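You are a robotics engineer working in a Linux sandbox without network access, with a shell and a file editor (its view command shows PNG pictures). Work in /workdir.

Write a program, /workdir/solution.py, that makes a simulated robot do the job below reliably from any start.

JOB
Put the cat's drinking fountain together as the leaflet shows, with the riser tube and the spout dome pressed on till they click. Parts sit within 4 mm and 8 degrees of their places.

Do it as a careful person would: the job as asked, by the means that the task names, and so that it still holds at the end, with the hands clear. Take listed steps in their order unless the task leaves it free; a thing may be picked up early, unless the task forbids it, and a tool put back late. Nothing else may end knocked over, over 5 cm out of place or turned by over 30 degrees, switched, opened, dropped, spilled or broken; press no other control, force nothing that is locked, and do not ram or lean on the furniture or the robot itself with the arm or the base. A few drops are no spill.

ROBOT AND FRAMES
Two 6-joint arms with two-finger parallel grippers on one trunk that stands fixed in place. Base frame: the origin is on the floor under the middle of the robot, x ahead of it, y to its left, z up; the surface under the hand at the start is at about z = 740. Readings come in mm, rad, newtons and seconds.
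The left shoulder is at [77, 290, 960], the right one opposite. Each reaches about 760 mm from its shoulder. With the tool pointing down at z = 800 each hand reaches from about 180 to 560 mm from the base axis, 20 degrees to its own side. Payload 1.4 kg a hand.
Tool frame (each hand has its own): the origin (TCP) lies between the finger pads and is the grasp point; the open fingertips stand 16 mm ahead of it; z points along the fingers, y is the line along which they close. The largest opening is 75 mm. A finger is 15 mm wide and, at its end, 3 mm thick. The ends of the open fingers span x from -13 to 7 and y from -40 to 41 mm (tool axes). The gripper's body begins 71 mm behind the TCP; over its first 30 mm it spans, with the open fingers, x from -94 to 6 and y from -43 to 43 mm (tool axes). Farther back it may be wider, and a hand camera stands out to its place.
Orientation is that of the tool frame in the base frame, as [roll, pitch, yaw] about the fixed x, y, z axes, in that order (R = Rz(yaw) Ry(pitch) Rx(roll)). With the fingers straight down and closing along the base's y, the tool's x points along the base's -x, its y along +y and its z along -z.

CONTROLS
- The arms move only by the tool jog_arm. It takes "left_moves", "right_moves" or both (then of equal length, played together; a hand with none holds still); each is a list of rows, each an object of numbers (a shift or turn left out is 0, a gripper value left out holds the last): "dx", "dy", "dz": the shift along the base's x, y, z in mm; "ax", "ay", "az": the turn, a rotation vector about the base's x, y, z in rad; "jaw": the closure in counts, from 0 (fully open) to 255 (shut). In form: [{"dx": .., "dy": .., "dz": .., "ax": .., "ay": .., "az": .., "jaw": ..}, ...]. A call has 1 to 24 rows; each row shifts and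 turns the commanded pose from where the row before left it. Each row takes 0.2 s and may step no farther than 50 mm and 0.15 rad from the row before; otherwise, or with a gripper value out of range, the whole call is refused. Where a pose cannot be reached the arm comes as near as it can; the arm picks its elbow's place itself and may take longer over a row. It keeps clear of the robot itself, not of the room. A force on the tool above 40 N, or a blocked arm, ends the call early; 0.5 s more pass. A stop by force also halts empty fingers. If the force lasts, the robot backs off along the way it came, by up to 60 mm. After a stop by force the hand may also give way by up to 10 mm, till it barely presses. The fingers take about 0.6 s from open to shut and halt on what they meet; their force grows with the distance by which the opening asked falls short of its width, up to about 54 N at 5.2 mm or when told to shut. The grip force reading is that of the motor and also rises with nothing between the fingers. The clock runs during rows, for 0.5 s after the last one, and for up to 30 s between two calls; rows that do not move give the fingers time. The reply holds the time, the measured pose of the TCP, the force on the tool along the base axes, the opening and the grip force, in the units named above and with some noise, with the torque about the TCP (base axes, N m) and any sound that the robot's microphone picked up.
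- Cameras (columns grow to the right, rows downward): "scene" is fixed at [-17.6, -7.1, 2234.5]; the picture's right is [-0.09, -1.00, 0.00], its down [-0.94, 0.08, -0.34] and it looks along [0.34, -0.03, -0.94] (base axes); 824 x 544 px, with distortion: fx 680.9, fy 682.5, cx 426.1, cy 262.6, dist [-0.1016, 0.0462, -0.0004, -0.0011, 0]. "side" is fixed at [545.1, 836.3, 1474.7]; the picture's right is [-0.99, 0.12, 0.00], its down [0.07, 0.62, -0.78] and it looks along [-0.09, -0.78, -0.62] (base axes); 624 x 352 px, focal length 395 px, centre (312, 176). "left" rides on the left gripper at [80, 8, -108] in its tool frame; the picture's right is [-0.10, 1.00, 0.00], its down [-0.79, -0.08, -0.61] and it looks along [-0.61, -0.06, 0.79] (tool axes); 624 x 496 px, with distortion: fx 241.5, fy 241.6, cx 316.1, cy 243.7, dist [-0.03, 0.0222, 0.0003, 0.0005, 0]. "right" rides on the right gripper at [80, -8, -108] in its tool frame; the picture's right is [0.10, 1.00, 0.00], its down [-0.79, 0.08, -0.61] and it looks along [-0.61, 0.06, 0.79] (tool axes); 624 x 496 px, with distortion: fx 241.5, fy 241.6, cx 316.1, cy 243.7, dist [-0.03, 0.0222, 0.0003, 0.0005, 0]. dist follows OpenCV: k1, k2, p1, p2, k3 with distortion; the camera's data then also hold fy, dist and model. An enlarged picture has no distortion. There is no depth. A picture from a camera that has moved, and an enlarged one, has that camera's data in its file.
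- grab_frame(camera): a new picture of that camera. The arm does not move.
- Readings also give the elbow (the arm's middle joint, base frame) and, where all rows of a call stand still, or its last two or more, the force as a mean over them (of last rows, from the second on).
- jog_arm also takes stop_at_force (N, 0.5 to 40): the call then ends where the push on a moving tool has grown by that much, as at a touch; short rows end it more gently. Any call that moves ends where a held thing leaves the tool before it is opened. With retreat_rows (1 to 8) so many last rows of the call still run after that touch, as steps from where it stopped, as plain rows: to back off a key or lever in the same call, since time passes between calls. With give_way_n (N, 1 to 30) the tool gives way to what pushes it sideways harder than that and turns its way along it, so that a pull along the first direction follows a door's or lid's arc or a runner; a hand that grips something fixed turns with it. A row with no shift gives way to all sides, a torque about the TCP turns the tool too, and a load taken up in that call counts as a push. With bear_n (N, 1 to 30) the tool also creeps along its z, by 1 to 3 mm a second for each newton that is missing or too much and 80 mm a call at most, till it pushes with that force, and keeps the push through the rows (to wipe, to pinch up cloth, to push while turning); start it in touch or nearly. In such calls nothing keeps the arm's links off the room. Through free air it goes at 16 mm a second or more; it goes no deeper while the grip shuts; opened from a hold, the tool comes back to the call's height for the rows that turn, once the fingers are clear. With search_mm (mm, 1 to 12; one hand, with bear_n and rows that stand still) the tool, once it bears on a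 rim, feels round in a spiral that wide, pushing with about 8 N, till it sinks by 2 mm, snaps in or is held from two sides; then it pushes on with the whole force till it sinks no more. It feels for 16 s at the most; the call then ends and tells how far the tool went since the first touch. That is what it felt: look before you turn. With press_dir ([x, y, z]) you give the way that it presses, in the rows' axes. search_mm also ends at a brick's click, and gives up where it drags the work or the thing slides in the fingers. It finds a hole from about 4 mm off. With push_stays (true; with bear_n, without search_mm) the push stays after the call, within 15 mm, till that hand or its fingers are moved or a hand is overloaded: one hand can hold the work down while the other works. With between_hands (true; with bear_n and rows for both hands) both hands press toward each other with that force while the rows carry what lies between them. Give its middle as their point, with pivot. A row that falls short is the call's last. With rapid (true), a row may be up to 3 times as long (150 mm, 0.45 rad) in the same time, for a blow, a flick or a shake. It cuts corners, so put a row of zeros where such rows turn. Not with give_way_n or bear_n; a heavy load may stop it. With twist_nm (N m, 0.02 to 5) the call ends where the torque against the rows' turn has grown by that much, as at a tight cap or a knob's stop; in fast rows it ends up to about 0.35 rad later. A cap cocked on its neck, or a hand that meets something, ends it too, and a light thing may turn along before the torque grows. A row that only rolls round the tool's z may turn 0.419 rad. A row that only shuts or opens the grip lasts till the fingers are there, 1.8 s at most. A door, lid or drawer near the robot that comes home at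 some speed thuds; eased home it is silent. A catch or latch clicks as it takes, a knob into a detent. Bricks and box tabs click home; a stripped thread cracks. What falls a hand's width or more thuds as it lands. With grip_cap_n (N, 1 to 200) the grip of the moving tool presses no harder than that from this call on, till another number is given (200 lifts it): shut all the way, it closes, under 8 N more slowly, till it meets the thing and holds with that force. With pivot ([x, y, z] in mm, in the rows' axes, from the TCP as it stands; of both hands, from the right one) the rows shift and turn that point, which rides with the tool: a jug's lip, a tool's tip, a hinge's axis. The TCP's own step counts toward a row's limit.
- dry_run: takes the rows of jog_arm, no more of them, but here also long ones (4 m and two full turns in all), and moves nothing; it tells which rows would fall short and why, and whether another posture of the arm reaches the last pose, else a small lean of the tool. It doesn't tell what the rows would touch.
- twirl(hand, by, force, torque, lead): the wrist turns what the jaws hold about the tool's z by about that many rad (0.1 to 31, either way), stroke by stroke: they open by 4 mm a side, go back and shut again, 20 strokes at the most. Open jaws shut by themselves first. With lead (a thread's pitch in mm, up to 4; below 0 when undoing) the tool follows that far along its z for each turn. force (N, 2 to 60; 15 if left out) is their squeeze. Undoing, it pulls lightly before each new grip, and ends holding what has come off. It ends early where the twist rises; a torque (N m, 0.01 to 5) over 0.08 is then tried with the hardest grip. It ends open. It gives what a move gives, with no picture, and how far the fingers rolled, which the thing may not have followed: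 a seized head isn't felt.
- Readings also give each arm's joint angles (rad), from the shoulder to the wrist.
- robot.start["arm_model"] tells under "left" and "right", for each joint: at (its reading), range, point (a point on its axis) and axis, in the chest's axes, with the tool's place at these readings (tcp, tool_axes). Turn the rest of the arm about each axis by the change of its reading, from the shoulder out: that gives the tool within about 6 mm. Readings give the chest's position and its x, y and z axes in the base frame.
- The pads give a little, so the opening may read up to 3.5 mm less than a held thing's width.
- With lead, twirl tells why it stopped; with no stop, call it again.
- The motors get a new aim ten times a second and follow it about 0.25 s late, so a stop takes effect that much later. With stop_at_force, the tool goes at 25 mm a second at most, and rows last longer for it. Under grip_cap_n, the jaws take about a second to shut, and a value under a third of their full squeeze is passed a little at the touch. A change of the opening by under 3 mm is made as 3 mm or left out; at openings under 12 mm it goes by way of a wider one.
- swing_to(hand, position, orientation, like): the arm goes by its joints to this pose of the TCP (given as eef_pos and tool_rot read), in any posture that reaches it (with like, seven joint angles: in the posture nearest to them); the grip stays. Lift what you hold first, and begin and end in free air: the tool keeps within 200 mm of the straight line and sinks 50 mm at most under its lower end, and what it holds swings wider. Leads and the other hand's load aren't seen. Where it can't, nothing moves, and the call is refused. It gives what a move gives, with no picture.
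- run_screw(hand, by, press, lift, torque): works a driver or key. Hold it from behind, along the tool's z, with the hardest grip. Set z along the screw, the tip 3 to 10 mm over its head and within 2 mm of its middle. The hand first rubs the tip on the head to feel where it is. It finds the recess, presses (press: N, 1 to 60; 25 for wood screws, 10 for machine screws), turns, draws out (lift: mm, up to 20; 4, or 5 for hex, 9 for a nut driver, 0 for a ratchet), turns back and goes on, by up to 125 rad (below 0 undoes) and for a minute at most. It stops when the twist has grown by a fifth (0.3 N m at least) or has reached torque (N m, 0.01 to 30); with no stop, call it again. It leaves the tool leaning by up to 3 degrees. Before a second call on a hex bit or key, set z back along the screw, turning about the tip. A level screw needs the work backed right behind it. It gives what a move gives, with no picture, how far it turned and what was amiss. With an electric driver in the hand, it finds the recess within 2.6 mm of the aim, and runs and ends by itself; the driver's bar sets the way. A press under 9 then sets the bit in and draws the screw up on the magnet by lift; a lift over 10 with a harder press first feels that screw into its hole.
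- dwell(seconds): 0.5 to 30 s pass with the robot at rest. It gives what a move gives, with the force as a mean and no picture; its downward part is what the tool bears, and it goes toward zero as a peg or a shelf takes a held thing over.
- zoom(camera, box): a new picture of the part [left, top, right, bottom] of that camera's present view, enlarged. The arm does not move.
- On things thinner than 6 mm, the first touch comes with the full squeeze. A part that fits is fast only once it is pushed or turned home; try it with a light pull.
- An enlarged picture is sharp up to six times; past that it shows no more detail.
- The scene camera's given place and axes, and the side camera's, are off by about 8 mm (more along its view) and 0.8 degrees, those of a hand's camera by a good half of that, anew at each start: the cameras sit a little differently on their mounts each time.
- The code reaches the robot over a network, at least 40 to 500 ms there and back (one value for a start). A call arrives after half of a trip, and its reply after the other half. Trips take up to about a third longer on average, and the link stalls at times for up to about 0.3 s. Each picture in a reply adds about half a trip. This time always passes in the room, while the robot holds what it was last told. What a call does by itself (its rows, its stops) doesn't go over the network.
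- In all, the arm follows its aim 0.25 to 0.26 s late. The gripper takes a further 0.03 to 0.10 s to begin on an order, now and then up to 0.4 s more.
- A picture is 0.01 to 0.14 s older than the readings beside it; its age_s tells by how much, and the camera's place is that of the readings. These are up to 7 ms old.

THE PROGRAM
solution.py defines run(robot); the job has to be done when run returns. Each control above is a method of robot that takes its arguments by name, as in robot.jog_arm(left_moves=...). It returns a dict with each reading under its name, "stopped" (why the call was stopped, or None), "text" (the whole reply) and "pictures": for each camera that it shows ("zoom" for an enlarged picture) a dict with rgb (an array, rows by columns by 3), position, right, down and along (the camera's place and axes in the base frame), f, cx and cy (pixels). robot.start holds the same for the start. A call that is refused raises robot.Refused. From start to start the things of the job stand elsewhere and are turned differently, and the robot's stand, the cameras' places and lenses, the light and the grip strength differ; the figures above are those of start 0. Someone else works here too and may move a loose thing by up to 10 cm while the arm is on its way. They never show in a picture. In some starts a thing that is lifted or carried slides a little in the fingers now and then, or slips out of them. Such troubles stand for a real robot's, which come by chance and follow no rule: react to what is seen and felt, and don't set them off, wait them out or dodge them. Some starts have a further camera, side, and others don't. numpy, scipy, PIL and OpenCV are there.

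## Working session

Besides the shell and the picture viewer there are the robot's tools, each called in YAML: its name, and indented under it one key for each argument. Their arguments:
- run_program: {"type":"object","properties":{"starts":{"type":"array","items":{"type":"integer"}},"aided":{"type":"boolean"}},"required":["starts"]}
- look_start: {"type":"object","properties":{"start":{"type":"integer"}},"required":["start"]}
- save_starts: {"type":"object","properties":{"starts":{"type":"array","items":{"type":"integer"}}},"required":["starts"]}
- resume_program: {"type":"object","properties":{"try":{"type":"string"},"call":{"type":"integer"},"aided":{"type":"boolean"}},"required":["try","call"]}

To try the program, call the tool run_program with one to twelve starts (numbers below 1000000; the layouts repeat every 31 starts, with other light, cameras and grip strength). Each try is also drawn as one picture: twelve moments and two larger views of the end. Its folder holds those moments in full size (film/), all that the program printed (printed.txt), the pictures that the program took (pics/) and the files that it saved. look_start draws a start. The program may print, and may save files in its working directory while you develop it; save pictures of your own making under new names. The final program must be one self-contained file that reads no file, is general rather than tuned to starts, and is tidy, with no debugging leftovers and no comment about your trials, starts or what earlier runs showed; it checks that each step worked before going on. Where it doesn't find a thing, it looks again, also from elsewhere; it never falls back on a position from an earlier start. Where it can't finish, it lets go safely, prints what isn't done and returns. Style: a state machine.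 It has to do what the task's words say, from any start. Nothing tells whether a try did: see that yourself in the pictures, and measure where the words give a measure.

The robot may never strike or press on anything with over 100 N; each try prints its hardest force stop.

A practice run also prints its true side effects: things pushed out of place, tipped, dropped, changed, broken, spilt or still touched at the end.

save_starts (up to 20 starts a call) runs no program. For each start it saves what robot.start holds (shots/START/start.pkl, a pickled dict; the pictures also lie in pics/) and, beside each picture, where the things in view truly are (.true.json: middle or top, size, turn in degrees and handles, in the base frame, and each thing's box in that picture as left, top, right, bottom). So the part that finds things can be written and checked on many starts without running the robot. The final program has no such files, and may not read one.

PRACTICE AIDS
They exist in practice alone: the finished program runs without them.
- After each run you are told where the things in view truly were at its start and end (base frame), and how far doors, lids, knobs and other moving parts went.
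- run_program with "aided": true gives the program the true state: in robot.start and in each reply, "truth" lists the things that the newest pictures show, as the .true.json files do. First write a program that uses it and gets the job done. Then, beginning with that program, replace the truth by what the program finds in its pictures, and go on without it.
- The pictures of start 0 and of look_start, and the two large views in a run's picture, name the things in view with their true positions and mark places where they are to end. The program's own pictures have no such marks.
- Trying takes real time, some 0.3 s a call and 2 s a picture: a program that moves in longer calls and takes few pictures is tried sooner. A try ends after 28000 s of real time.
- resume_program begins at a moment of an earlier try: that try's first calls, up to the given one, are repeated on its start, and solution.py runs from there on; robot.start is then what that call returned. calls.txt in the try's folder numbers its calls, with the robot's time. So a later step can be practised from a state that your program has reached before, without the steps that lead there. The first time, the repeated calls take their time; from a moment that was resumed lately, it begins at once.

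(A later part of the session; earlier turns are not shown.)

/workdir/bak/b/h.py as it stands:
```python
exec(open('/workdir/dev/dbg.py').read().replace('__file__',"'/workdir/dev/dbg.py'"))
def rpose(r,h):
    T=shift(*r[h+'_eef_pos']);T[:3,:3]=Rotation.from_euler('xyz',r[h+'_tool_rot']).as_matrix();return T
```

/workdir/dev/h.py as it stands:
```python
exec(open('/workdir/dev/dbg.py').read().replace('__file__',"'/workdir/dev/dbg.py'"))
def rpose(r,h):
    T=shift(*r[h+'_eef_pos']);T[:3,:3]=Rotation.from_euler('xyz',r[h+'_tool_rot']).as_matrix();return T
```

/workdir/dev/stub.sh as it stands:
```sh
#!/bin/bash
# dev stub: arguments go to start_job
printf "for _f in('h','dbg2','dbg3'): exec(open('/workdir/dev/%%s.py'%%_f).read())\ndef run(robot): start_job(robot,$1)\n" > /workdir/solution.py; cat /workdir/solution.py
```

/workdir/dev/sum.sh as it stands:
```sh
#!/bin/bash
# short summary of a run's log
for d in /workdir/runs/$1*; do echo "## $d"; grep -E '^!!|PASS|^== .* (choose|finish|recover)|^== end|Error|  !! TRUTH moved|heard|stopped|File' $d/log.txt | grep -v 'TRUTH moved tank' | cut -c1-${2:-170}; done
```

View /workdir/runs/032_start62/film.png

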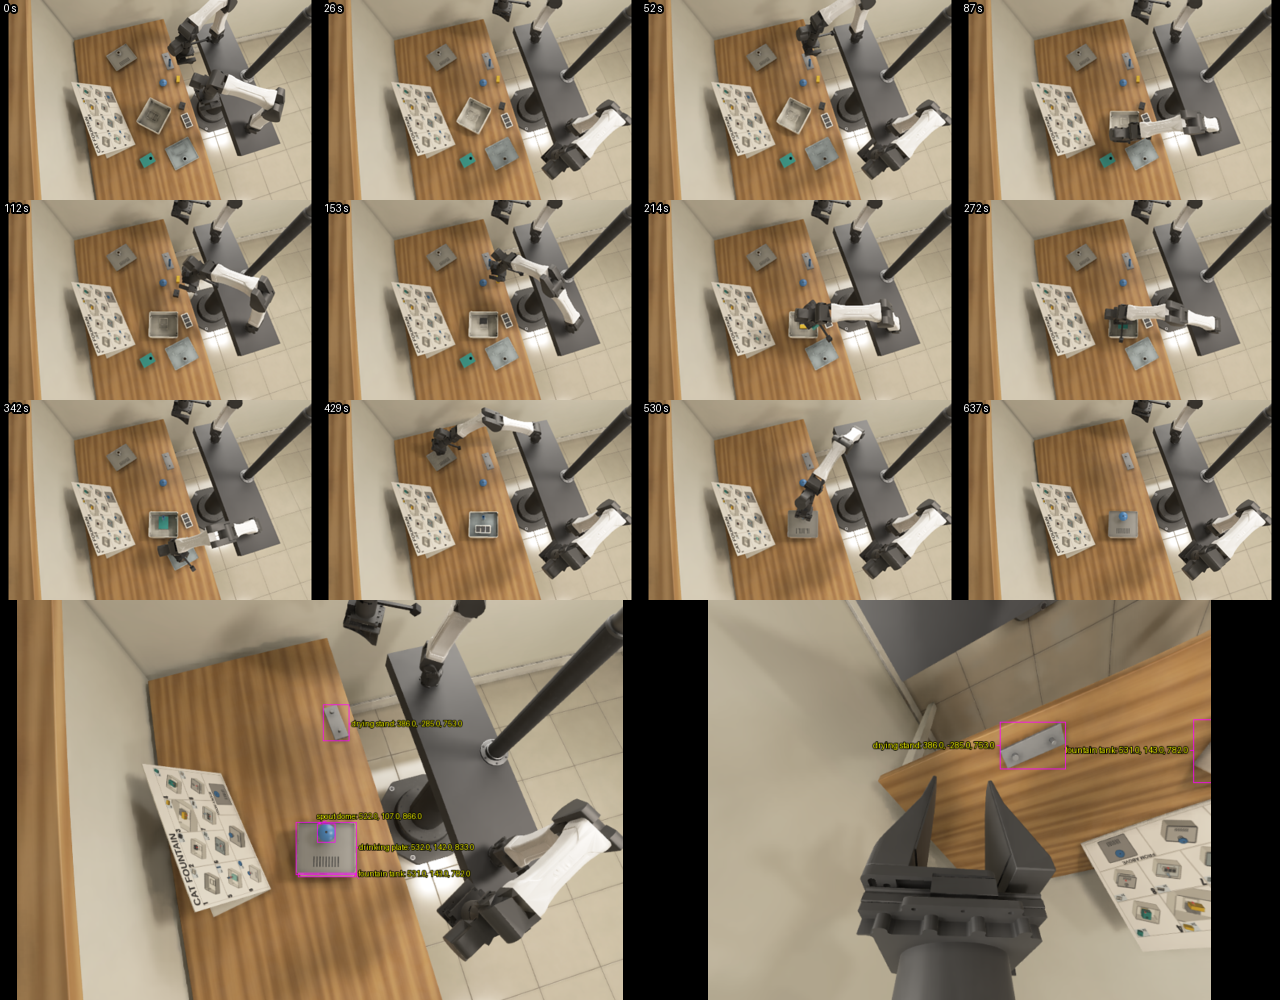

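```bash
cd /workdir; cp solution.py bak/e/solution_built.py; cat dev/p8_find.py
```

```text
# ---------------------------------------------------------------- finding things

# Colours against the table's: log red / green, log blue / green, log brightness; then their spreads.
# Things are sought in this order.
COLOURS = {
    'cover': (-1.0, 0.33, 0.0, 0.3, 0.15, 0.7), 'foam': (-0.08, -0.65, 0.2, 0.12, 0.25, 0.7),
    'dome': (-0.66, 0.68, -0.05, 0.2, 0.17, 0.7), 'riser': (-0.6, 0.65, -0.2, 0.2, 0.17, 0.7),
    'tank': (-0.23, 0.33, 0.35, 0.07, 0.11, 0.6), 'deck': (-0.31, 0.41, 0.33, 0.06, 0.09, 0.35),
    'plate': (-0.22, 0.31, 0.06, 0.06, 0.09, 0.3), 'filter': (-0.24, 0.37, 0.1, 0.09, 0.13, 0.9),
    'stand': (-0.26, 0.41, 0.14, 0.07, 0.1, 0.35), 'pump': (-0.23, 0.37, -0.7, 0.1, 0.14, 0.5),
}
COLOURFUL = ('cover', 'foam', 'dome', 'riser')
WOOD = (0, 0, 0, 0.12, 0.17, 0.8)
CELL = 4.0
AREA = np.stack(np.meshgrid(np.arange(160, 960, CELL), np.arange(-640, 720, CELL), indexing='ij'), -1)

Finding = collections.namedtuple('Finding', 'worth length pose cov view')


def free_doubt(name, pose, mm, degrees):
    """A covariance of a thing's pose. A round thing's turn about its axis is nothing to learn."""
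    cov = spread(mm, degrees)
    across = np.eye(3) - 0.999 * (name in ROUND_PARTS) * np.outer(pose[:3, 2], pose[:3, 2])
    cov[3:, 3:] = across @ cov[3:, 3:] @ across
    return cov


def standing_doubt(name, pose, mm, degrees):
    """The covariance of a thing that rests on the table."""
    if name in ROUND_PARTS and lean_of(pose) < 0.1:
        return free_doubt(name, pose, (mm, mm, 4), 0.5)
    tilt = 2 if name == 'dome' else 0.3
    return free_doubt(name, pose, (mm, mm, 0.5), (tilt, tilt, degrees))


def colours_of(view):
    logs = np.log(view.level(0) + 4)
    return np.dstack([logs[..., 0] - logs[..., 1], logs[..., 2] - logs[..., 1], logs.mean(2)])


def silhouette(view, faces):
    """A mask of the pixels that these triangles cover."""
    mask = np.zeros(view.rgb.shape[:2], np.uint8)
    faces = faces[apply(inv(view.pose), faces)[..., 2].min(1) > 20]
    for corners in view.project(faces).round().astype(np.int32):
        cv2.fillConvexPoly(mask, corners, 1)
    return mask > 0


def grown(mask, pixels):
    return cv2.dilate(mask.astype(np.uint8), np.ones((2 * pixels + 1,) * 2)) > 0


def area_at(z):
    return np.dstack([AREA, np.full(AREA.shape[:2], z)])


def settled(view, shape, rest, pose, level):
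    """The pose that looks like the given one and rests on that level."""
    middle = shape.corners.mean(0)
    standing = flat(0, 0, level, yaw_of(pose @ inv(rest))) @ rest
    there = view.on_level(view.project(apply(pose, middle)), apply(standing, middle)[2])
    return shift(*there - apply(standing, middle)) @ standing


def largest_first(names):
    return sorted(names, key=lambda name: -SHAPES[name].length.sum())


class Search:
    """One picture of the table, in which things are sought by colour and then by outline."""

    def __init__(self, world, source):
        self.world, self.source, self.camera = world, source, source + ' camera'
        self.view = world.view(source, area_at(TABLE)[::20, ::20].reshape(-1, 3), 0)
        for name in largest_first(world.things()):
            if source in SIDES and name not in FIXTURES:
                world.measure(name, source, self.view)
        self.view.pose = world.pose(self.camera)
        pixels = self.view.project(area_at(TABLE)[25:115:2, 60:270:2]).reshape(-1, 2)
        columns, rows = pixels[self.view.contains(pixels)].astype(int).T
        colours = colours_of(self.view)
        colours = colours[rows, columns] if len(rows) > 200 else colours.reshape(-1, 3)
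        warmth = colours[:, 0] - colours[:, 1]
        warm = np.percentile(warmth, 85)
        self.table = np.median(colours[warmth >= warm - 0.25 * abs(warm)], 0)

    def likeness(self, view, colour):
        mean, width = np.split(np.float32(colour), 2)
        return np.exp(-0.5 * (((colours_of(view) - self.table - mean) / width) ** 2).sum(2))

    def looks_like(self, view, name):
        """How well each pixel's colour suits a thing, or one that is in it."""
        return np.max([self.likeness(view, COLOURS[member]) for member in (name, *self.world.contents(name))], 0)

    def covered(self, names, with_robot):
        """A mask of the pixels that these things take up."""
        faces = [apply(self.world.pose(name), SHAPES[name].faces) for name in names]
        faces += [TRUNK, *(arm.faces() for arm in self.world.arms.values())] * with_robot
        return grown(silhouette(self.view, np.concatenate([np.zeros((0, 3, 3)), *faces])), 3)

    def find_leaflet(self):
        """The leaflet is as pale as the wall: it is put where it covers most print and least else."""
        world, view = self.world, self.view
        is_open, is_wood = ~self.covered(world.things(), True), self.likeness(view, WOOD) > 0.5
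        ink = cv2.morphologyEx(colours_of(view)[..., 2], cv2.MORPH_BLACKHAT, np.ones((5, 5))) > 0.07
        is_print = cv2.blur(np.float32(ink & is_open & ~grown(is_wood, 2)), (21, 21)) > 0.03
        evidence = np.float32(is_open * np.where(is_print & ~is_wood, 1, -1))
        across, up = np.meshgrid(np.linspace(-227, 227, 14), np.linspace(-17, 317, 11))
        on_face = ((np.abs(across) < 210) & (np.abs(up - 150) < 150)).ravel()
        points = apply(LEAFLET_FACE, np.c_[across.ravel(), 0 * up.ravel(), up.ravel()])
        poses = np.array([flat(x, y, TABLE, rad(yaw)) for x in range(640, 960, 12) for y in range(-400, 500, 12)
                          for yaw in range(-110, -69, 5)])
        pixels = view.project(carried(poses, points)).astype(np.float32)
        seen = cv2.remap(evidence, pixels[..., 0], pixels[..., 1], cv2.INTER_LINEAR)
        face = seen[:, on_face].mean(1)
        best = (face - 0.7 * seen[:, ~on_face].mean(1)).argmax()
        if face[best] > 0.55:
            world.put('leaflet', None, poses[best], standing_doubt('leaflet', poses[best], 20, 6))
            world.measure('leaflet', self.source, view)
        return face[best] > 0.55

    def spots(self, name):
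        """The points over the table where a patch of the thing's colour and size shows best."""
        world, view, size = self.world, self.view, np.ptp(SHAPES[name].corners, axis=0)
        is_plain, is_lost = name not in COLOURFUL, name in world.last_seen
        like, wood = self.looks_like(view, name), self.likeness(view, WOOD)
        alike = [other for other in world.things()
                 if other in (*COLOURFUL, 'leaflet') or is_plain and not (is_lost and other == 'tank')]
        like[self.covered(alike, is_plain)] = 0
        points = area_at(TABLE + size[2] / 2)
        pixels = view.project(points).astype(np.float32)
        like, wood = (cv2.remap(image, pixels[..., 0], pixels[..., 1], cv2.INTER_LINEAR) for image in (like, wood))
        inner, outer = (int(side / CELL) | 1 for side in (0.8 * size[:2].min(), norm(size[:2]) + 0.7 * size[2] + 20))
        score = cv2.blur(like, (inner, inner)) - cv2.blur(like, (outer, outer))
        if is_lost:
            score *= 1 / (1 + (norm(AREA - world.last_seen[name][:2, 3]) / 200) ** 2)
        elif is_plain:
            score *= np.minimum(cv2.blur(wood, (outer, outer)) / 0.4, 1)
        crests = np.argwhere(score >= cv2.dilate(score, np.ones((inner + 4, inner + 4))))
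        crests = crests[np.argsort(-score[tuple(crests.T)])[:4]]
        spots = [points[i, j] for i, j in crests if score[i, j] > max(0.3 * score.max(), 0.03)]
        if is_lost and is_plain:
            beneath = apply(world.last_seen[name], SHAPES[name].corners).mean(0)
            beneath[2] = TABLE + (70 if len(self.levels(name, beneath)) > 1 else size[2] / 2)
            if view.contains(view.project(beneath)):
                spots.insert(1, beneath)
        return spots

    def levels(self, name, spot):
        """The heights on which a thing may lie that shows at this spot: a lost one may be in the tank."""
        world, levels = self.world, [TABLE]
        if name in world.last_seen and 'tank' in world.local:
            for height in (40, 80):
                there = self.view.on_level(self.view.project(spot), TABLE + height + 20)
                if np.abs(apply(inv(world.pose('tank')), there)[:2]).max() < 110:
                    levels.append(TABLE + height)
        return levels

    def trials(self, name, shape, view, spot, screen, rests):
        """The (rest, level, pose) in which the thing's outline suits the view best near a spot."""
        found, size = [], np.ptp(shape.corners, axis=0).max()
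        reach = 14 + 0.14 * size + 30 * (name in self.world.last_seen)
        for rest, level in itertools.product(rests, self.levels(name, spot)):
            there = view.on_level(view.project(spot), level + apply(rest, shape.corners)[:, 2].max() / 2)
            for yaw in range(0, 360 // symmetry(name, rest), 9 if len(rests) < 20 or size > 100 else 15):
                found += [(score, rest, level, pose) for score, pose in
                          slide(view, shape, flat(*there[:2], level, rad(yaw)) @ rest, reach, screen)]
        return [item[1:] for item in sorted(found, key=lambda item: -item[0])[:min(4 + 4 * len(rests), 40)]]

    def identify(self, name, view, spot, rests):
        """Findings of a thing near a spot, in these ways to rest, however it is turned."""
        world, shape, last = self.world, self.world.whole(name), self.world.last_seen.get(name)
        screen = world.screen(name, spot + 1.6 * (shape.corners - shape.corners.mean(0)), view)
        like, wood = self.looks_like(view, name), self.likeness(view, WOOD)
        backdrop = wood if name not in COLOURFUL and last is None else 1 - like
        below = Relief([(SHAPES[other], world.pose(other)) for other in world.things() if other != 'riser'])
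        for rest, level, pose in self.trials(name, shape, view, spot, screen, rests):
            play = free_doubt(name, pose, *((8, (2, 2, 6)) if last is None else (15, 12)))
            prior = settled(view, shape, rest, pose, level)
            fit = refine(view, shape, prior, play, screen)
            if last is not None:
                prior = shift(*view.on_level(view.project(fit.pose[:3, 3]), prior[2, 3]) - fit.pose[:3, 3]) @ fit.pose
                fit = refine(view, shape, fit.pose, play, screen, prior)
            inside = silhouette(view, apply(fit.pose, shape.faces))
            round_it = grown(inside, 7) & ~grown(inside, 2)
            signs = [fit.share / 0.6, like[inside].sum() / (0.3 * inside.sum() + 1),
                     (wood[inside] < 0.5).sum() / (0.9 * inside.sum() + 1),
                     backdrop[round_it].sum() / (0.35 * round_it.sum() + 1)]
            if last is not None:
                signs += [1 - 0.02 * norm(between(last, fit.pose)[3:]),
                          max(1.1 - below.misfit(apply(fit.pose, shape.points)) / 70, 0.5)]
            if last is not None and name in COLOURFUL:
                signs.append((like[inside] > 0.05).sum() / (0.9 * fit.share * inside.sum() + 1))
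            yield Finding(fit.match * np.minimum(signs, 1).prod(), fit.length,
                          *self.estimate(name, view, fit.pose, below), view)

    def estimate(self, name, view, seen, below):
        """A thing's pose and its doubt: on the table if it seems to rest there, else as it was seen."""
        is_lost = name in self.world.last_seen
        rest = max(RESTS[name] + FALLS[name] * is_lost, key=lambda rest: rest[2, :3] @ seen[2, :3])
        pose = settled(view, self.world.whole(name), rest, seen, TABLE)
        off, footprint = between(pose, seen), apply(pose, SHAPES[name].corners) * (1, 1, 0) + (0, 0, TABLE)
        if is_lost and (norm(off[:3]) > 15 or norm(off[3:]) > rad(7) or below.needed_lift(footprint, 0) > 2):
            return seen, free_doubt(name, seen, 25, 10)
        return pose, standing_doubt(name, pose, 30, 10)

    def findings(self, name):
        """Findings in enlarged pictures of the likeliest spots, till there is a convincing one."""
        world, found, last = self.world, [], self.world.last_seen.get(name)
        for spot in self.spots(name):
            if self.source == 'scene' and any(norm(spot[:2] - place) < 45 for place in world.refuted[name]):
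                continue
            ray = [self.view.on_level(self.view.project(spot), z + 20) for z in self.levels(name, spot)]
            margin = 0.55 * norm(np.ptp(SHAPES[name].corners, axis=0)) + (25 if last is None else 35)
            view = world.view(self.source, np.array(ray), margin)
            stages = [RESTS[name]] if last is None else [RESTS[name] + FALLS[name]]
            if last is not None and norm(spot[:2] - last[:2, 3]) < 200:
                stages.append(leanings(name))
            for rests in stages:
                found += self.identify(name, view, spot, rests)
                if any(finding.worth > 0.66 for finding in found):
                    return found
        return found

    def is_in_place(self, name):
        """Whether a lost tray has slid down the riser into its place, where it shows only faintly."""
        world = self.world
        if name not in world.last_seen or 'tank' not in world.local or list(PLACES)[len(world.fitted)] != name:
            return False
        world.put(name, 'tank', PLACES[name], spread(0.6, 0.4))
        world.fitted.append(name)
        fit = world.look(self.source, ['tank', name], [name])[name]
        if fit.share < 0.3 or not fit.is_good:
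            del world.local[world.fitted.pop()]
        return name in world.fitted

    def find(self, name):
        """Seeks a thing, and enters it if it is there. Of two good fits, the one that explains more wins."""
        world = self.world
        self.view.pose = world.pose(self.camera)
        if name == 'leaflet':
            return self.find_leaflet()
        if name in RIMS and self.source in SIDES and self.is_in_place(name):
            return True
        found = [finding for finding in self.findings(name) if finding.worth > 0.45]
        if not found:
            return False
        best = max(found, key=lambda finding: finding.worth * finding.length ** 0.3)
        world.put(name, None, best.pose, best.cov)
        if name not in (*ROUND_PARTS, 'stand') and not world.contents(name):
            world.votes[name] = 0.03 * np.eye(4 // SYMMETRY[name])[0]
        for member in (name, *world.contents(name)):
            world.measure(member, self.source, best.view)
        return True
```

```bash
cd /workdir; dev/stub.sh ""
```

```text
for _f in('h','dbg2','dbg3'): exec(open('/workdir/dev/%s.py'%_f).read())
def run(robot): start_job(robot,)
```

run_program:
  starts: [34,37,39,41,42,45,49,50,63,64,66,67]
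  aided: true

```text
start 34: the program ran to its end; ended at 637 s after 385 calls; force stops 0; side effects: none; picture: runs/033_start34/film.png
truly, at the start (base frame, mm): fountain tank middle [473.0, 61.0, 782.0], turned 55.0 degrees; fountain pump middle [257.0, 218.0, 763.0], turned 101.0 degrees; foam block middle [239.0, 74.0, 755.0], turned -39.0 degrees; pump cover middle [390.0, 252.0, 760.0], turned 160.0 degrees; filter deck middle [463.0, 494.0, 752.0], turned -143.0 degrees; carbon filter middle [282.0, 459.0, 749.0], turned 44.0 degrees; drinking plate middle [479.0, -203.0, 754.0], turned -122.0 degrees; riser tube middle [310.0, -233.0, 790.0], turned -117.0 degrees; spout dome middle [267.0, -147.0, 757.0], turned 162.0 degrees; drying stand middle [292.0, -269.0, 753.0], turned -117.0 degrees
truly, at the end (base frame, mm): fountain tank middle [377.0, -25.0, 782.0], turned 135.0 degrees; fountain pump middle [357.0, -45.0, 767.0], turned 135.0 degrees; foam block middle [381.0, -21.0, 759.0], turned -45.0 degrees; pump cover middle [366.0, -36.0, 764.0], turned 135.0 degrees; filter deck middle [376.0, -26.0, 806.0], turned 135.0 degrees; carbon filter middle [397.0, -6.0, 806.0], turned -45.0 degrees; drinking plate middle [376.0, -26.0, 833.0], turned 135.0 degrees; riser tube middle [351.0, -51.0, 821.0], turned 18.0 degrees; spout dome middle [351.0, -51.0, 866.0], turned -179.0 degrees; drying stand middle [292.0, -269.0, 753.0], turned -116.0 degrees
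foam: not where expected: foam
The fountain is put together.
end 385 calls ['pump', 'foam', 'cover', 'riser', 'deck', 'filter', 'plate', 'dome']

start 37: the program ran to its end; ended at 558 s after 354 calls; force stops 2, the hardest at 40 N; side effects: none; picture: runs/033_start37/film.png
truly, at the start (base frame, mm): fountain tank middle [408.0, 70.0, 782.0], turned 176.0 degrees; fountain pump middle [282.0, 197.0, 763.0], turned -6.0 degrees; foam block middle [416.0, 215.0, 755.0], turned -98.0 degrees; pump cover middle [337.0, 427.0, 760.0], turned 165.0 degrees; filter deck middle [531.0, 376.0, 752.0], turned 155.0 degrees; carbon filter middle [377.0, 571.0, 749.0], turned -174.0 degrees; drinking plate middle [619.0, -219.0, 754.0], turned 106.0 degrees; riser tube middle [412.0, -215.0, 790.0], turned -111.0 degrees; spout dome middle [309.0, -207.0, 757.0], turned 87.0 degrees; drying stand middle [398.0, -252.0, 753.0], turned -111.0 degrees
truly, at the end (base frame, mm): fountain tank middle [405.0, 38.0, 782.0], turned 155.0 degrees; fountain pump middle [394.0, 12.0, 767.0], turned 156.0 degrees; foam block middle [408.0, 43.0, 759.0], turned 155.0 degrees; pump cover middle [399.0, 24.0, 764.0], turned 155.0 degrees; filter deck middle [406.0, 39.0, 806.0], turned 156.0 degrees; carbon filter middle [418.0, 64.0, 806.0], turned 156.0 degrees; drinking plate middle [406.0, 39.0, 833.0], turned 155.0 degrees; riser tube middle [391.0, 5.0, 821.0], turned -114.0 degrees; spout dome middle [391.0, 6.0, 866.0], turned 92.0 degrees; drying stand middle [397.0, -252.0, 753.0], turned -110.0 degrees
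tank: stopped in row 5 (left hand): the held thing left the tool; the commanded pose is now the measured one
foam: stopped in row 3 (left hand): the force on the tool passed its limit at 40 N (the readings are from after the stop); the commanded pose is now the measured one
foam: stopped in row 4 (left hand): the force on the tool passed its limit at 40 N (the readings are from after the stop); the commanded pose is now the measured one
The fountain is put together.
end 354 calls ['pump', 'foam', 'cover', 'riser', 'deck', 'filter', 'plate', 'dome']

start 39: the program ran to its end; ended at 578 s after 331 calls; force stops 0; side effects: none; picture: runs/033_start39/film.png
truly, at the start (base frame, mm): fountain tank middle [424.0, -28.0, 782.0], turned -100.0 degrees; fountain pump middle [263.0, 392.0, 763.0], turned 23.0 degrees; foam block middle [417.0, -212.0, 755.0], turned -41.0 degrees; pump cover middle [466.0, 135.0, 760.0], turned 74.0 degrees; filter deck middle [439.0, 379.0, 752.0], turned 156.0 degrees; carbon filter middle [303.0, 206.0, 749.0], turned -129.0 degrees; drinking plate middle [500.0, -366.0, 754.0], turned 80.0 degrees; riser tube middle [305.0, -340.0, 790.0], turned -74.0 degrees; spout dome middle [285.0, -54.0, 757.0], turned 128.0 degrees; drying stand middle [316.0, -378.0, 753.0], turned -74.0 degrees
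truly, at the end (base frame, mm): fountain tank middle [373.0, 27.0, 782.0], turned 136.0 degrees; fountain pump middle [353.0, 6.0, 767.0], turned 136.0 degrees; foam block middle [377.0, 31.0, 759.0], turned -44.0 degrees; pump cover middle [362.0, 16.0, 764.0], turned 136.0 degrees; filter deck middle [373.0, 26.0, 806.0], turned 136.0 degrees; carbon filter middle [392.0, 45.0, 806.0], turned 136.0 degrees; drinking plate middle [372.0, 26.0, 833.0], turned 136.0 degrees; riser tube middle [347.0, 1.0, 821.0], turned 53.0 degrees; spout dome middle [347.0, 1.0, 866.0], turned 149.0 degrees; drying stand middle [315.0, -377.0, 753.0], turned -74.0 degrees
The fountain is put together.
end 331 calls ['pump', 'foam', 'cover', 'riser', 'deck', 'filter', 'plate', 'dome']

start 41: the program ran to its end; ended at 587 s after 329 calls; force stops 0; side effects: none; picture: runs/033_start41/film.png
truly, at the start (base frame, mm): fountain tank middle [485.0, 60.0, 782.0], turned 171.0 degrees; fountain pump middle [263.0, 177.0, 763.0], turned 112.0 degrees; foam block middle [353.0, 102.0, 755.0], turned 74.0 degrees; pump cover middle [526.0, 205.0, 760.0], turned -63.0 degrees; filter deck middle [345.0, 473.0, 752.0], turned 2.0 degrees; carbon filter middle [544.0, 409.0, 749.0], turned 75.0 degrees; drinking plate middle [578.0, -227.0, 754.0], turned 173.0 degrees; riser tube middle [347.0, -121.0, 790.0], turned -122.0 degrees; spout dome middle [374.0, -330.0, 757.0], turned -150.0 degrees; drying stand middle [326.0, -155.0, 753.0], turned -122.0 degrees
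truly, at the end (base frame, mm): fountain tank middle [468.0, 10.0, 782.0], turned 148.0 degrees; fountain pump middle [452.0, -14.0, 767.0], turned 149.0 degrees; foam block middle [470.0, 15.0, 759.0], turned -32.0 degrees; pump cover middle [459.0, -2.0, 764.0], turned 148.0 degrees; filter deck middle [467.0, 10.0, 806.0], turned 148.0 degrees; carbon filter middle [482.0, 33.0, 806.0], turned -32.0 degrees; drinking plate middle [467.0, 10.0, 833.0], turned 148.0 degrees; riser tube middle [448.0, -20.0, 821.0], turned -105.0 degrees; spout dome middle [448.0, -20.0, 866.0], turned -135.0 degrees; drying stand middle [325.0, -153.0, 753.0], turned -120.0 degrees
The fountain is put together.
end 329 calls ['pump', 'foam', 'cover', 'riser', 'deck', 'filter', 'plate', 'dome']

start 42: the program ran to its end; ended at 682 s after 402 calls; force stops 0; side effects: none; picture: runs/033_start42/film.png
truly, at the start (base frame, mm): fountain tank middle [480.0, -133.0, 782.0], turned 9.0 degrees; fountain pump middle [468.0, 0.0, 763.0], turned -155.0 degrees; foam block middle [335.0, 5.0, 755.0], turned 31.0 degrees; pump cover middle [466.0, 175.0, 760.0], turned 1.0 degrees; filter deck middle [511.0, 372.0, 752.0], turned -55.0 degrees; carbon filter middle [298.0, 254.0, 749.0], turned 131.0 degrees; drinking plate middle [530.0, -381.0, 754.0], turned 135.0 degrees; riser tube middle [288.0, -348.0, 790.0], turned -60.0 degrees; spout dome middle [315.0, -253.0, 757.0], turned -172.0 degrees; drying stand middle [308.0, -383.0, 753.0], turned -60.0 degrees
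truly, at the end (base frame, mm): fountain tank middle [345.0, -135.0, 782.0], turned -1.0 degrees; fountain pump middle [347.0, -107.0, 767.0], turned -1.0 degrees; foam block middle [345.0, -141.0, 759.0], turned -1.0 degrees; pump cover middle [346.0, -120.0, 764.0], turned -1.0 degrees; filter deck middle [346.0, -135.0, 806.0], turned -1.0 degrees; carbon filter middle [347.0, -163.0, 806.0], turned -1.0 degrees; drinking plate middle [346.0, -134.0, 833.0], turned -1.0 degrees; riser tube middle [347.0, -99.0, 821.0], turned -71.0 degrees; spout dome middle [347.0, -99.0, 866.0], turned -81.0 degrees; drying stand middle [308.0, -383.0, 753.0], turned -60.0 degrees
cover: does not go in
filter: no room for the hand
The fountain is put together.
end 402 calls ['pump', 'foam', 'cover', 'riser', 'deck', 'filter', 'plate', 'dome']

start 45: the program ran to its end; ended at 458 s after 300 calls; force stops 0; side effects: none; picture: runs/033_start45/film.png
truly, at the start (base frame, mm): fountain tank middle [483.0, 32.0, 782.0], turned 60.0 degrees; fountain pump middle [322.0, 33.0, 763.0], turned 7.0 degrees; foam block middle [334.0, -119.0, 755.0], turned 95.0 degrees; pump cover middle [333.0, 239.0, 760.0], turned -158.0 degrees; filter deck middle [655.0, 321.0, 752.0], turned 128.0 degrees; carbon filter middle [464.0, 235.0, 749.0], turned 50.0 degrees; drinking plate middle [601.0, -401.0, 754.0], turned 164.0 degrees; riser tube middle [396.0, -301.0, 790.0], turned -121.0 degrees; spout dome middle [434.0, -137.0, 757.0], turned 49.0 degrees; drying stand middle [376.0, -336.0, 753.0], turned -121.0 degrees
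truly, at the end (base frame, mm): fountain tank middle [477.0, 44.0, 782.0], turned 164.0 degrees; fountain pump middle [469.0, 17.0, 767.0], turned 164.0 degrees; foam block middle [478.0, 49.0, 759.0], turned -15.0 degrees; pump cover middle [473.0, 30.0, 764.0], turned 164.0 degrees; filter deck middle [477.0, 44.0, 806.0], turned 164.0 degrees; carbon filter middle [485.0, 71.0, 806.0], turned -16.0 degrees; drinking plate middle [477.0, 44.0, 833.0], turned 164.0 degrees; riser tube middle [467.0, 9.0, 821.0], turned -100.0 degrees; spout dome middle [467.0, 9.0, 866.0], turned 79.0 degrees; drying stand middle [375.0, -336.0, 753.0], turned -120.0 degrees
The fountain is put together.
end 300 calls ['pump', 'foam', 'cover', 'riser', 'deck', 'filter', 'plate', 'dome']

start 49: the program ran to its end; ended at 564 s after 320 calls; force stops 0; side effects: none; picture: runs/033_start49/film.png
truly, at the start (base frame, mm): fountain tank middle [418.0, 46.0, 782.0], turned -6.0 degrees; fountain pump middle [263.0, 90.0, 763.0], turned 64.0 degrees; foam block middle [401.0, 217.0, 755.0], turned -34.0 degrees; pump cover middle [507.0, 228.0, 760.0], turned -149.0 degrees; filter deck middle [419.0, 402.0, 752.0], turned -125.0 degrees; carbon filter middle [256.0, 244.0, 749.0], turned -164.0 degrees; drinking plate middle [450.0, -341.0, 754.0], turned -62.0 degrees; riser tube middle [256.0, -257.0, 790.0], turned -114.0 degrees; spout dome middle [414.0, -118.0, 757.0], turned 105.0 degrees; drying stand middle [240.0, -294.0, 753.0], turned -114.0 degrees; leaflet middle [714.0, -8.0, 873.0], turned -81.0 degrees
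truly, at the end (base frame, mm): fountain tank middle [402.0, 13.0, 782.0], turned -151.0 degrees; fountain pump middle [415.0, -12.0, 767.0], turned -151.0 degrees; foam block middle [399.0, 17.0, 759.0], turned -151.0 degrees; pump cover middle [409.0, 0.0, 764.0], turned -151.0 degrees; filter deck middle [403.0, 13.0, 806.0], turned -151.0 degrees; carbon filter middle [390.0, 37.0, 806.0], turned 29.0 degrees; drinking plate middle [403.0, 14.0, 833.0], turned -151.0 degrees; riser tube middle [420.0, -19.0, 821.0], turned -122.0 degrees; spout dome middle [420.0, -19.0, 866.0], turned -151.0 degrees; drying stand middle [241.0, -293.0, 753.0], turned -115.0 degrees
The fountain is put together.
end 320 calls ['pump', 'foam', 'cover', 'riser', 'deck', 'filter', 'plate', 'dome']

start 50: the program ran to its end; ended at 358 s after 184 calls; force stops 1, the hardest at 40 N; side effects: none; picture: runs/033_start50/film.png
truly, at the start (base frame, mm): fountain tank middle [459.0, 16.0, 782.0], turned 4.0 degrees; fountain pump middle [321.0, 228.0, 763.0], turned -158.0 degrees; foam block middle [388.0, 145.0, 755.0], turned -98.0 degrees; pump cover middle [279.0, -20.0, 760.0], turned -93.0 degrees; filter deck middle [516.0, 202.0, 752.0], turned 171.0 degrees; carbon filter middle [369.0, 453.0, 749.0], turned -77.0 degrees; drinking plate middle [490.0, -230.0, 754.0], turned -19.0 degrees; riser tube middle [305.0, -225.0, 790.0], turned -127.0 degrees; spout dome middle [265.0, -313.0, 765.0], turned -107.0 degrees; drying stand middle [281.0, -257.0, 753.0], turned -127.0 degrees
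truly, at the end (base frame, mm): fountain tank middle [420.0, -8.0, 782.0], turned 89.0 degrees; fountain pump middle [393.0, -7.0, 767.0], turned 89.0 degrees; foam block middle [426.0, -8.0, 759.0], turned -91.0 degrees; pump cover middle [405.0, -9.0, 764.0], turned 89.0 degrees; filter deck middle [516.0, 202.0, 752.0], turned 171.0 degrees; carbon filter middle [369.0, 453.0, 749.0], turned -77.0 degrees; drinking plate middle [490.0, -230.0, 754.0], turned -19.0 degrees; riser tube middle [305.0, -225.0, 790.0], turned -127.0 degrees; spout dome middle [265.0, -313.0, 765.0], turned -107.0 degrees; drying stand middle [281.0, -257.0, 753.0], turned -127.0 degrees
foam: stopped in row 3 (left hand): the force on the tool passed its limit at 40 N (the readings are from after the stop); the commanded pose is now the measured one
riser: no route
riser: no route
riser: no route
riser: no route
riser: no route
Not fitted: riser, deck, filter, plate, dome
end 184 calls ['pump', 'foam', 'cover']

start 63: the program ran to its end; ended at 632 s after 377 calls; force stops 0; side effects: none; picture: runs/033_start63/film.png
truly, at the start (base frame, mm): fountain tank middle [556.0, 135.0, 782.0], turned -83.0 degrees; fountain pump middle [401.0, 134.0, 763.0], turned -84.0 degrees; foam block middle [485.0, -5.0, 755.0], turned -71.0 degrees; pump cover middle [578.0, -79.0, 760.0], turned -127.0 degrees; filter deck middle [492.0, 451.0, 752.0], turned 105.0 degrees; carbon filter middle [311.0, 465.0, 749.0], turned 156.0 degrees; drinking plate middle [578.0, -257.0, 754.0], turned -23.0 degrees; riser tube middle [389.0, -204.0, 790.0], turned -86.0 degrees; spout dome middle [350.0, -392.0, 757.0], turned 1.0 degrees; drying stand middle [392.0,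 -244.0, 753.0], turned -86.0 degrees
truly, at the end (base frame, mm): fountain tank middle [532.0, 180.0, 782.0], turned -180.0 degrees; fountain pump middle [533.0, 153.0, 767.0], turned -180.0 degrees; foam block middle [532.0, 186.0, 759.0], turned -180.0 degrees; pump cover middle [532.0, 165.0, 764.0], turned -180.0 degrees; filter deck middle [533.0, 181.0, 806.0], turned -180.0 degrees; carbon filter middle [533.0, 209.0, 806.0], turned -180.0 degrees; drinking plate middle [533.0, 181.0, 833.0], turned -180.0 degrees; riser tube middle [533.0, 145.0, 821.0], turned -99.0 degrees; spout dome middle [533.0, 145.0, 866.0], turned 136.0 degrees; drying stand middle [392.0, -241.0, 753.0], turned -85.0 degrees
The fountain is put together.
end 377 calls ['pump', 'foam', 'cover', 'riser', 'deck', 'filter', 'plate', 'dome']

start 64: the program ran to its end; ended at 641 s after 335 calls; force stops 0; side effects: none; picture: runs/033_start64/film.png
truly, at the start (base frame, mm): fountain tank middle [476.0, 165.0, 782.0], turned 134.0 degrees; fountain pump middle [539.0, 318.0, 763.0], turned -91.0 degrees; foam block middle [448.0, -57.0, 755.0], turned 128.0 degrees; pump cover middle [667.0, 325.0, 760.0], turned 35.0 degrees; filter deck middle [564.0, 537.0, 752.0], turned -21.0 degrees; carbon filter middle [440.0, 381.0, 749.0], turned -33.0 degrees; drinking plate middle [606.0, -109.0, 754.0], turned 47.0 degrees; riser tube middle [377.0, -45.0, 790.0], turned -90.0 degrees; spout dome middle [559.0, -284.0, 757.0], turned -97.0 degrees; drying stand middle [376.0, -85.0, 753.0], turned -90.0 degrees
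truly, at the end (base frame, mm): fountain tank middle [474.0, 125.0, 782.0], turned 165.0 degrees; fountain pump middle [466.0, 98.0, 767.0], turned 165.0 degrees; foam block middle [474.0, 130.0, 759.0], turned -15.0 degrees; pump cover middle [469.0, 111.0, 764.0], turned 165.0 degrees; filter deck middle [473.0, 125.0, 806.0], turned 165.0 degrees; carbon filter middle [481.0, 152.0, 806.0], turned -15.0 degrees; drinking plate middle [474.0, 124.0, 833.0], turned 164.0 degrees; riser tube middle [464.0, 91.0, 821.0], turned -69.0 degrees; spout dome middle [464.0, 91.0, 866.0], turned -62.0 degrees; drying stand middle [375.0, -83.0, 753.0], turned -89.0 degrees
The fountain is put together.
end 335 calls ['pump', 'foam', 'cover', 'riser', 'deck', 'filter', 'plate', 'dome']

start 66: the program ran to its end; ended at 587 s after 374 calls; force stops 0; side effects: none; picture: runs/033_start66/film.png
truly, at the start (base frame, mm): fountain tank middle [469.0, 126.0, 782.0], turned -179.0 degrees; fountain pump middle [658.0, 231.0, 763.0], turned -137.0 degrees; foam block middle [614.0, 52.0, 755.0], turned 125.0 degrees; pump cover middle [541.0, 271.0, 760.0], turned -112.0 degrees; filter deck middle [472.0, 518.0, 752.0], turned 18.0 degrees; carbon filter middle [417.0, 277.0, 749.0], turned 65.0 degrees; drinking plate middle [671.0, -120.0, 754.0], turned 23.0 degrees; riser tube middle [431.0, -96.0, 790.0], turned -78.0 degrees; spout dome middle [499.0, -190.0, 760.0], turned -162.0 degrees; drying stand middle [440.0, -135.0, 753.0], turned -78.0 degrees
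truly, at the end (base frame, mm): fountain tank middle [454.0, 132.0, 782.0], turned -180.0 degrees; fountain pump middle [455.0, 104.0, 767.0], turned -179.0 degrees; foam block middle [453.0, 137.0, 759.0], turned 0.0 degrees; pump cover middle [455.0, 117.0, 764.0], turned -180.0 degrees; filter deck middle [455.0, 131.0, 806.0], turned 180.0 degrees; carbon filter middle [456.0, 160.0, 806.0], turned 0.0 degrees; drinking plate middle [455.0, 131.0, 833.0], turned -180.0 degrees; riser tube middle [455.0, 96.0, 821.0], turned -129.0 degrees; spout dome middle [455.0, 96.0, 866.0], turned 135.0 degrees; drying stand middle [439.0, -132.0, 753.0], turned -78.0 degrees
The fountain is put together.
end 374 calls ['pump', 'foam', 'cover', 'riser', 'deck', 'filter', 'plate', 'dome']

start 67: the program ran to its end; ended at 780 s after 406 calls; force stops 0; side effects: none; picture: runs/033_start67/film.png
truly, at the start (base frame, mm): fountain tank middle [592.0, 33.0, 782.0], turned 85.0 degrees; fountain pump middle [417.0, 499.0, 763.0], turned -24.0 degrees; foam block middle [580.0, 183.0, 755.0], turned -119.0 degrees; pump cover middle [420.0, 88.0, 760.0], turned -9.0 degrees; filter deck middle [520.0, 329.0, 752.0], turned -172.0 degrees; carbon filter middle [378.0, 393.0, 749.0], turned -73.0 degrees; drinking plate middle [722.0, -290.0, 754.0], turned -33.0 degrees; riser tube middle [456.0, -229.0, 790.0], turned -97.0 degrees; spout dome middle [425.0, -127.0, 757.0], turned 71.0 degrees; drying stand middle [451.0, -268.0, 753.0], turned -97.0 degrees
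truly, at the end (base frame, mm): fountain tank middle [510.0, -44.0, 782.0], turned 137.0 degrees; fountain pump middle [491.0, -64.0, 767.0], turned 138.0 degrees; foam block middle [514.0, -39.0, 759.0], turned -43.0 degrees; pump cover middle [500.0, -54.0, 764.0], turned 137.0 degrees; filter deck middle [510.0, -44.0, 806.0], turned 136.0 degrees; carbon filter middle [530.0, -24.0, 806.0], turned -43.0 degrees; drinking plate middle [509.0, -45.0, 833.0], turned 137.0 degrees; riser tube middle [486.0, -70.0, 821.0], turned -126.0 degrees; spout dome middle [486.0, -70.0, 866.0], turned 3.0 degrees; drying stand middle [450.0, -269.0, 753.0], turned -96.0 degrees
tank: not where expected: tank
The fountain is put together.
end 406 calls ['pump', 'foam', 'cover', 'riser', 'deck', 'filter', 'plate', 'dome']
```

```bash
cd /workdir; dev/sum.sh 033_start50 200 | tail -60; ls runs/033_start50/ck | tail -20; cat dev/ck.py
```

```text
## /workdir/runs/033_start50
== #52 t=88 real=214 choose tank true c=[459.0, 16.0, 782.0] yaw=4.0 tilt=0 z=[740.0, 825.0] | est [462.2  22.1 740.2] yaw 4.3 lean 0.1
== #69 t=120 real=278 choose tank true c=[420.0, -8.0, 782.0] yaw=89.0 tilt=0 z=[740.0, 825.0] | est [425.   -2.8 740.2] yaw 89.7 lean 0.2
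  !! TRUTH moved pump [321.0, 228.0, 763.0] -158.0 -> [318.0, 231.0, 763.0] -169.0 #77
  PASS pump 8.2 w4.5 True height -0.6 -> -0.4 [ 0.7  0.2 -0.5  0.2 -0.2 -0.0] ([744.0, 791.0], 1)
== #91 t=163 real=347 choose pump true c=[393.0, -8.0, 767.0] yaw=89.0 tilt=0 z=[744.0, 790.0] | est [396.3  -3.1 744.3] yaw 89.4 lean 0.3
  #99 left {} F [-0.6, 0.4, 0.1] op 24.6 42.2 | stops so far: 1, the hardest at 40 N stopped in row 3 (left hand): the force on the tool passed its limit at 40 N (the readings are from after the stop)
!! setback stopped in row 3 (left hand): the force on the tool passed its limit at 40 N (the readings are from after the stop); the commanded pose is now the measured one
== #99 t=177 real=363 recover foam true c=[390.0, 144.0, 755.0] yaw=-98.0 tilt=0 z=[740.0, 771.0] | est [390.8 150.2 739.7] yaw 82.6 lean 0.4
== #105 t=186 real=375 choose foam true c=[390.0, 143.0, 755.0] yaw=-98.0 tilt=0 z=[740.0, 770.0] | est [390.9 150.1 739.7] yaw 82.6 lean 0.4
  PASS foam 34 w0.0 True height 22.0 -> 22.5 [ 3.3 -1.3 22.4  0.1  0.3 -0.1] ([767.0, 798.0], 2)
  PASS foam 8.2 w4.5 True height -0.6 -> -0.9 [ 1.5 -1.0 -1.0  0.2 -0.1 -0.1] ([744.0, 775.0], 2)
== #133 t=233 real=456 choose foam true c=[426.0, -9.0, 759.0] yaw=-91.0 tilt=0 z=[744.0, 774.0] | est [430.1  -4.4 744.1] yaw 89.6 lean 0.2
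  !! TRUTH moved cover [279.0, -20.0, 760.0] -93.0 -> [278.0, -22.0, 760.0] -98.0 #144
  PASS cover 34 w0.0 True height 21.6 -> 21.7 [-2.8 -3.4 21.2 -0.6  0.2  0.1] ([766.0, 806.0], 1)
  PASS cover 8.2 w4.5 True height -0.7 -> -0.2 [-0.0 -0.4 -0.6 -0.4  0.4 -0.0] ([744.0, 785.0], 0)
== #183 t=322 real=615 choose cover true c=[405.0, -9.0, 764.0] yaw=89.0 tilt=0 z=[744.0, 784.0] | est [410.3  -3.2 744.2] yaw 89.5 lean 0.2
== #183 t=322 real=619 choose riser true c=[305.0, -225.0, 790.0] yaw=-127.0 tilt=0 z=[748.0, 833.0] | est [698.   92.3 746.3] yaw -0.0 lean 0.0
== #183 t=322 real=627 choose riser true c=[305.0, -225.0, 790.0] yaw=-127.0 tilt=0 z=[748.0, 833.0] | est [698.   92.3 746.3] yaw -0.0 lean 0.0
== #183 t=322 real=635 choose riser true c=[305.0, -225.0, 790.0] yaw=-127.0 tilt=0 z=[748.0, 833.0] | est [698.   92.3 746.3] yaw -0.0 lean 0.0
== #183 t=322 real=643 choose riser true c=[305.0, -225.0, 790.0] yaw=-127.0 tilt=0 z=[748.0, 833.0] | est [698.   92.3 746.3] yaw -0.0 lean 0.0
== #183 t=322 real=651 finish riser 
== end #184 t=357 real=679 ['pump', 'foam', 'cover']
0133_accept.pkl
0133_choose.pkl
0133_plan.pkl
0134_approach.pkl
0138_take.pkl
0146_carry.pkl
0148_set_down.pkl
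0155_approach.pkl
0155_plan.pkl
0158_take.pkl
0165_carry.pkl
0167_line_up.pkl
0173_fit.pkl
0178_settle.pkl
0179_release.pkl
0182_check.pkl
0183_accept.pkl
0183_choose.pkl
0183_finish.pkl
0183_plan.pkl
exec(open('/workdir/dev/h.py').read())
class Fake:
    class Refused(Exception): pass
def load(pat):
    ck=sorted(glob.glob('/workdir/runs/'+pat))[0];r=Fake();r.start=pickle.load(open(os.path.dirname(ck)+'/../start.pkl','rb'))
    job=Job(r);state,n,j,w,arms,side,tr=pickle.load(open(ck,'rb'))
    job.__dict__.update(j);job.world.__dict__.update(w);job.fitted=job.world.fitted
    if job.leg: job.leg=Leg(*job.leg)
    for s in arms: job.arms[s].__dict__.update(arms[s])
    job.arm=job.arms.get(side);return job,tr
```

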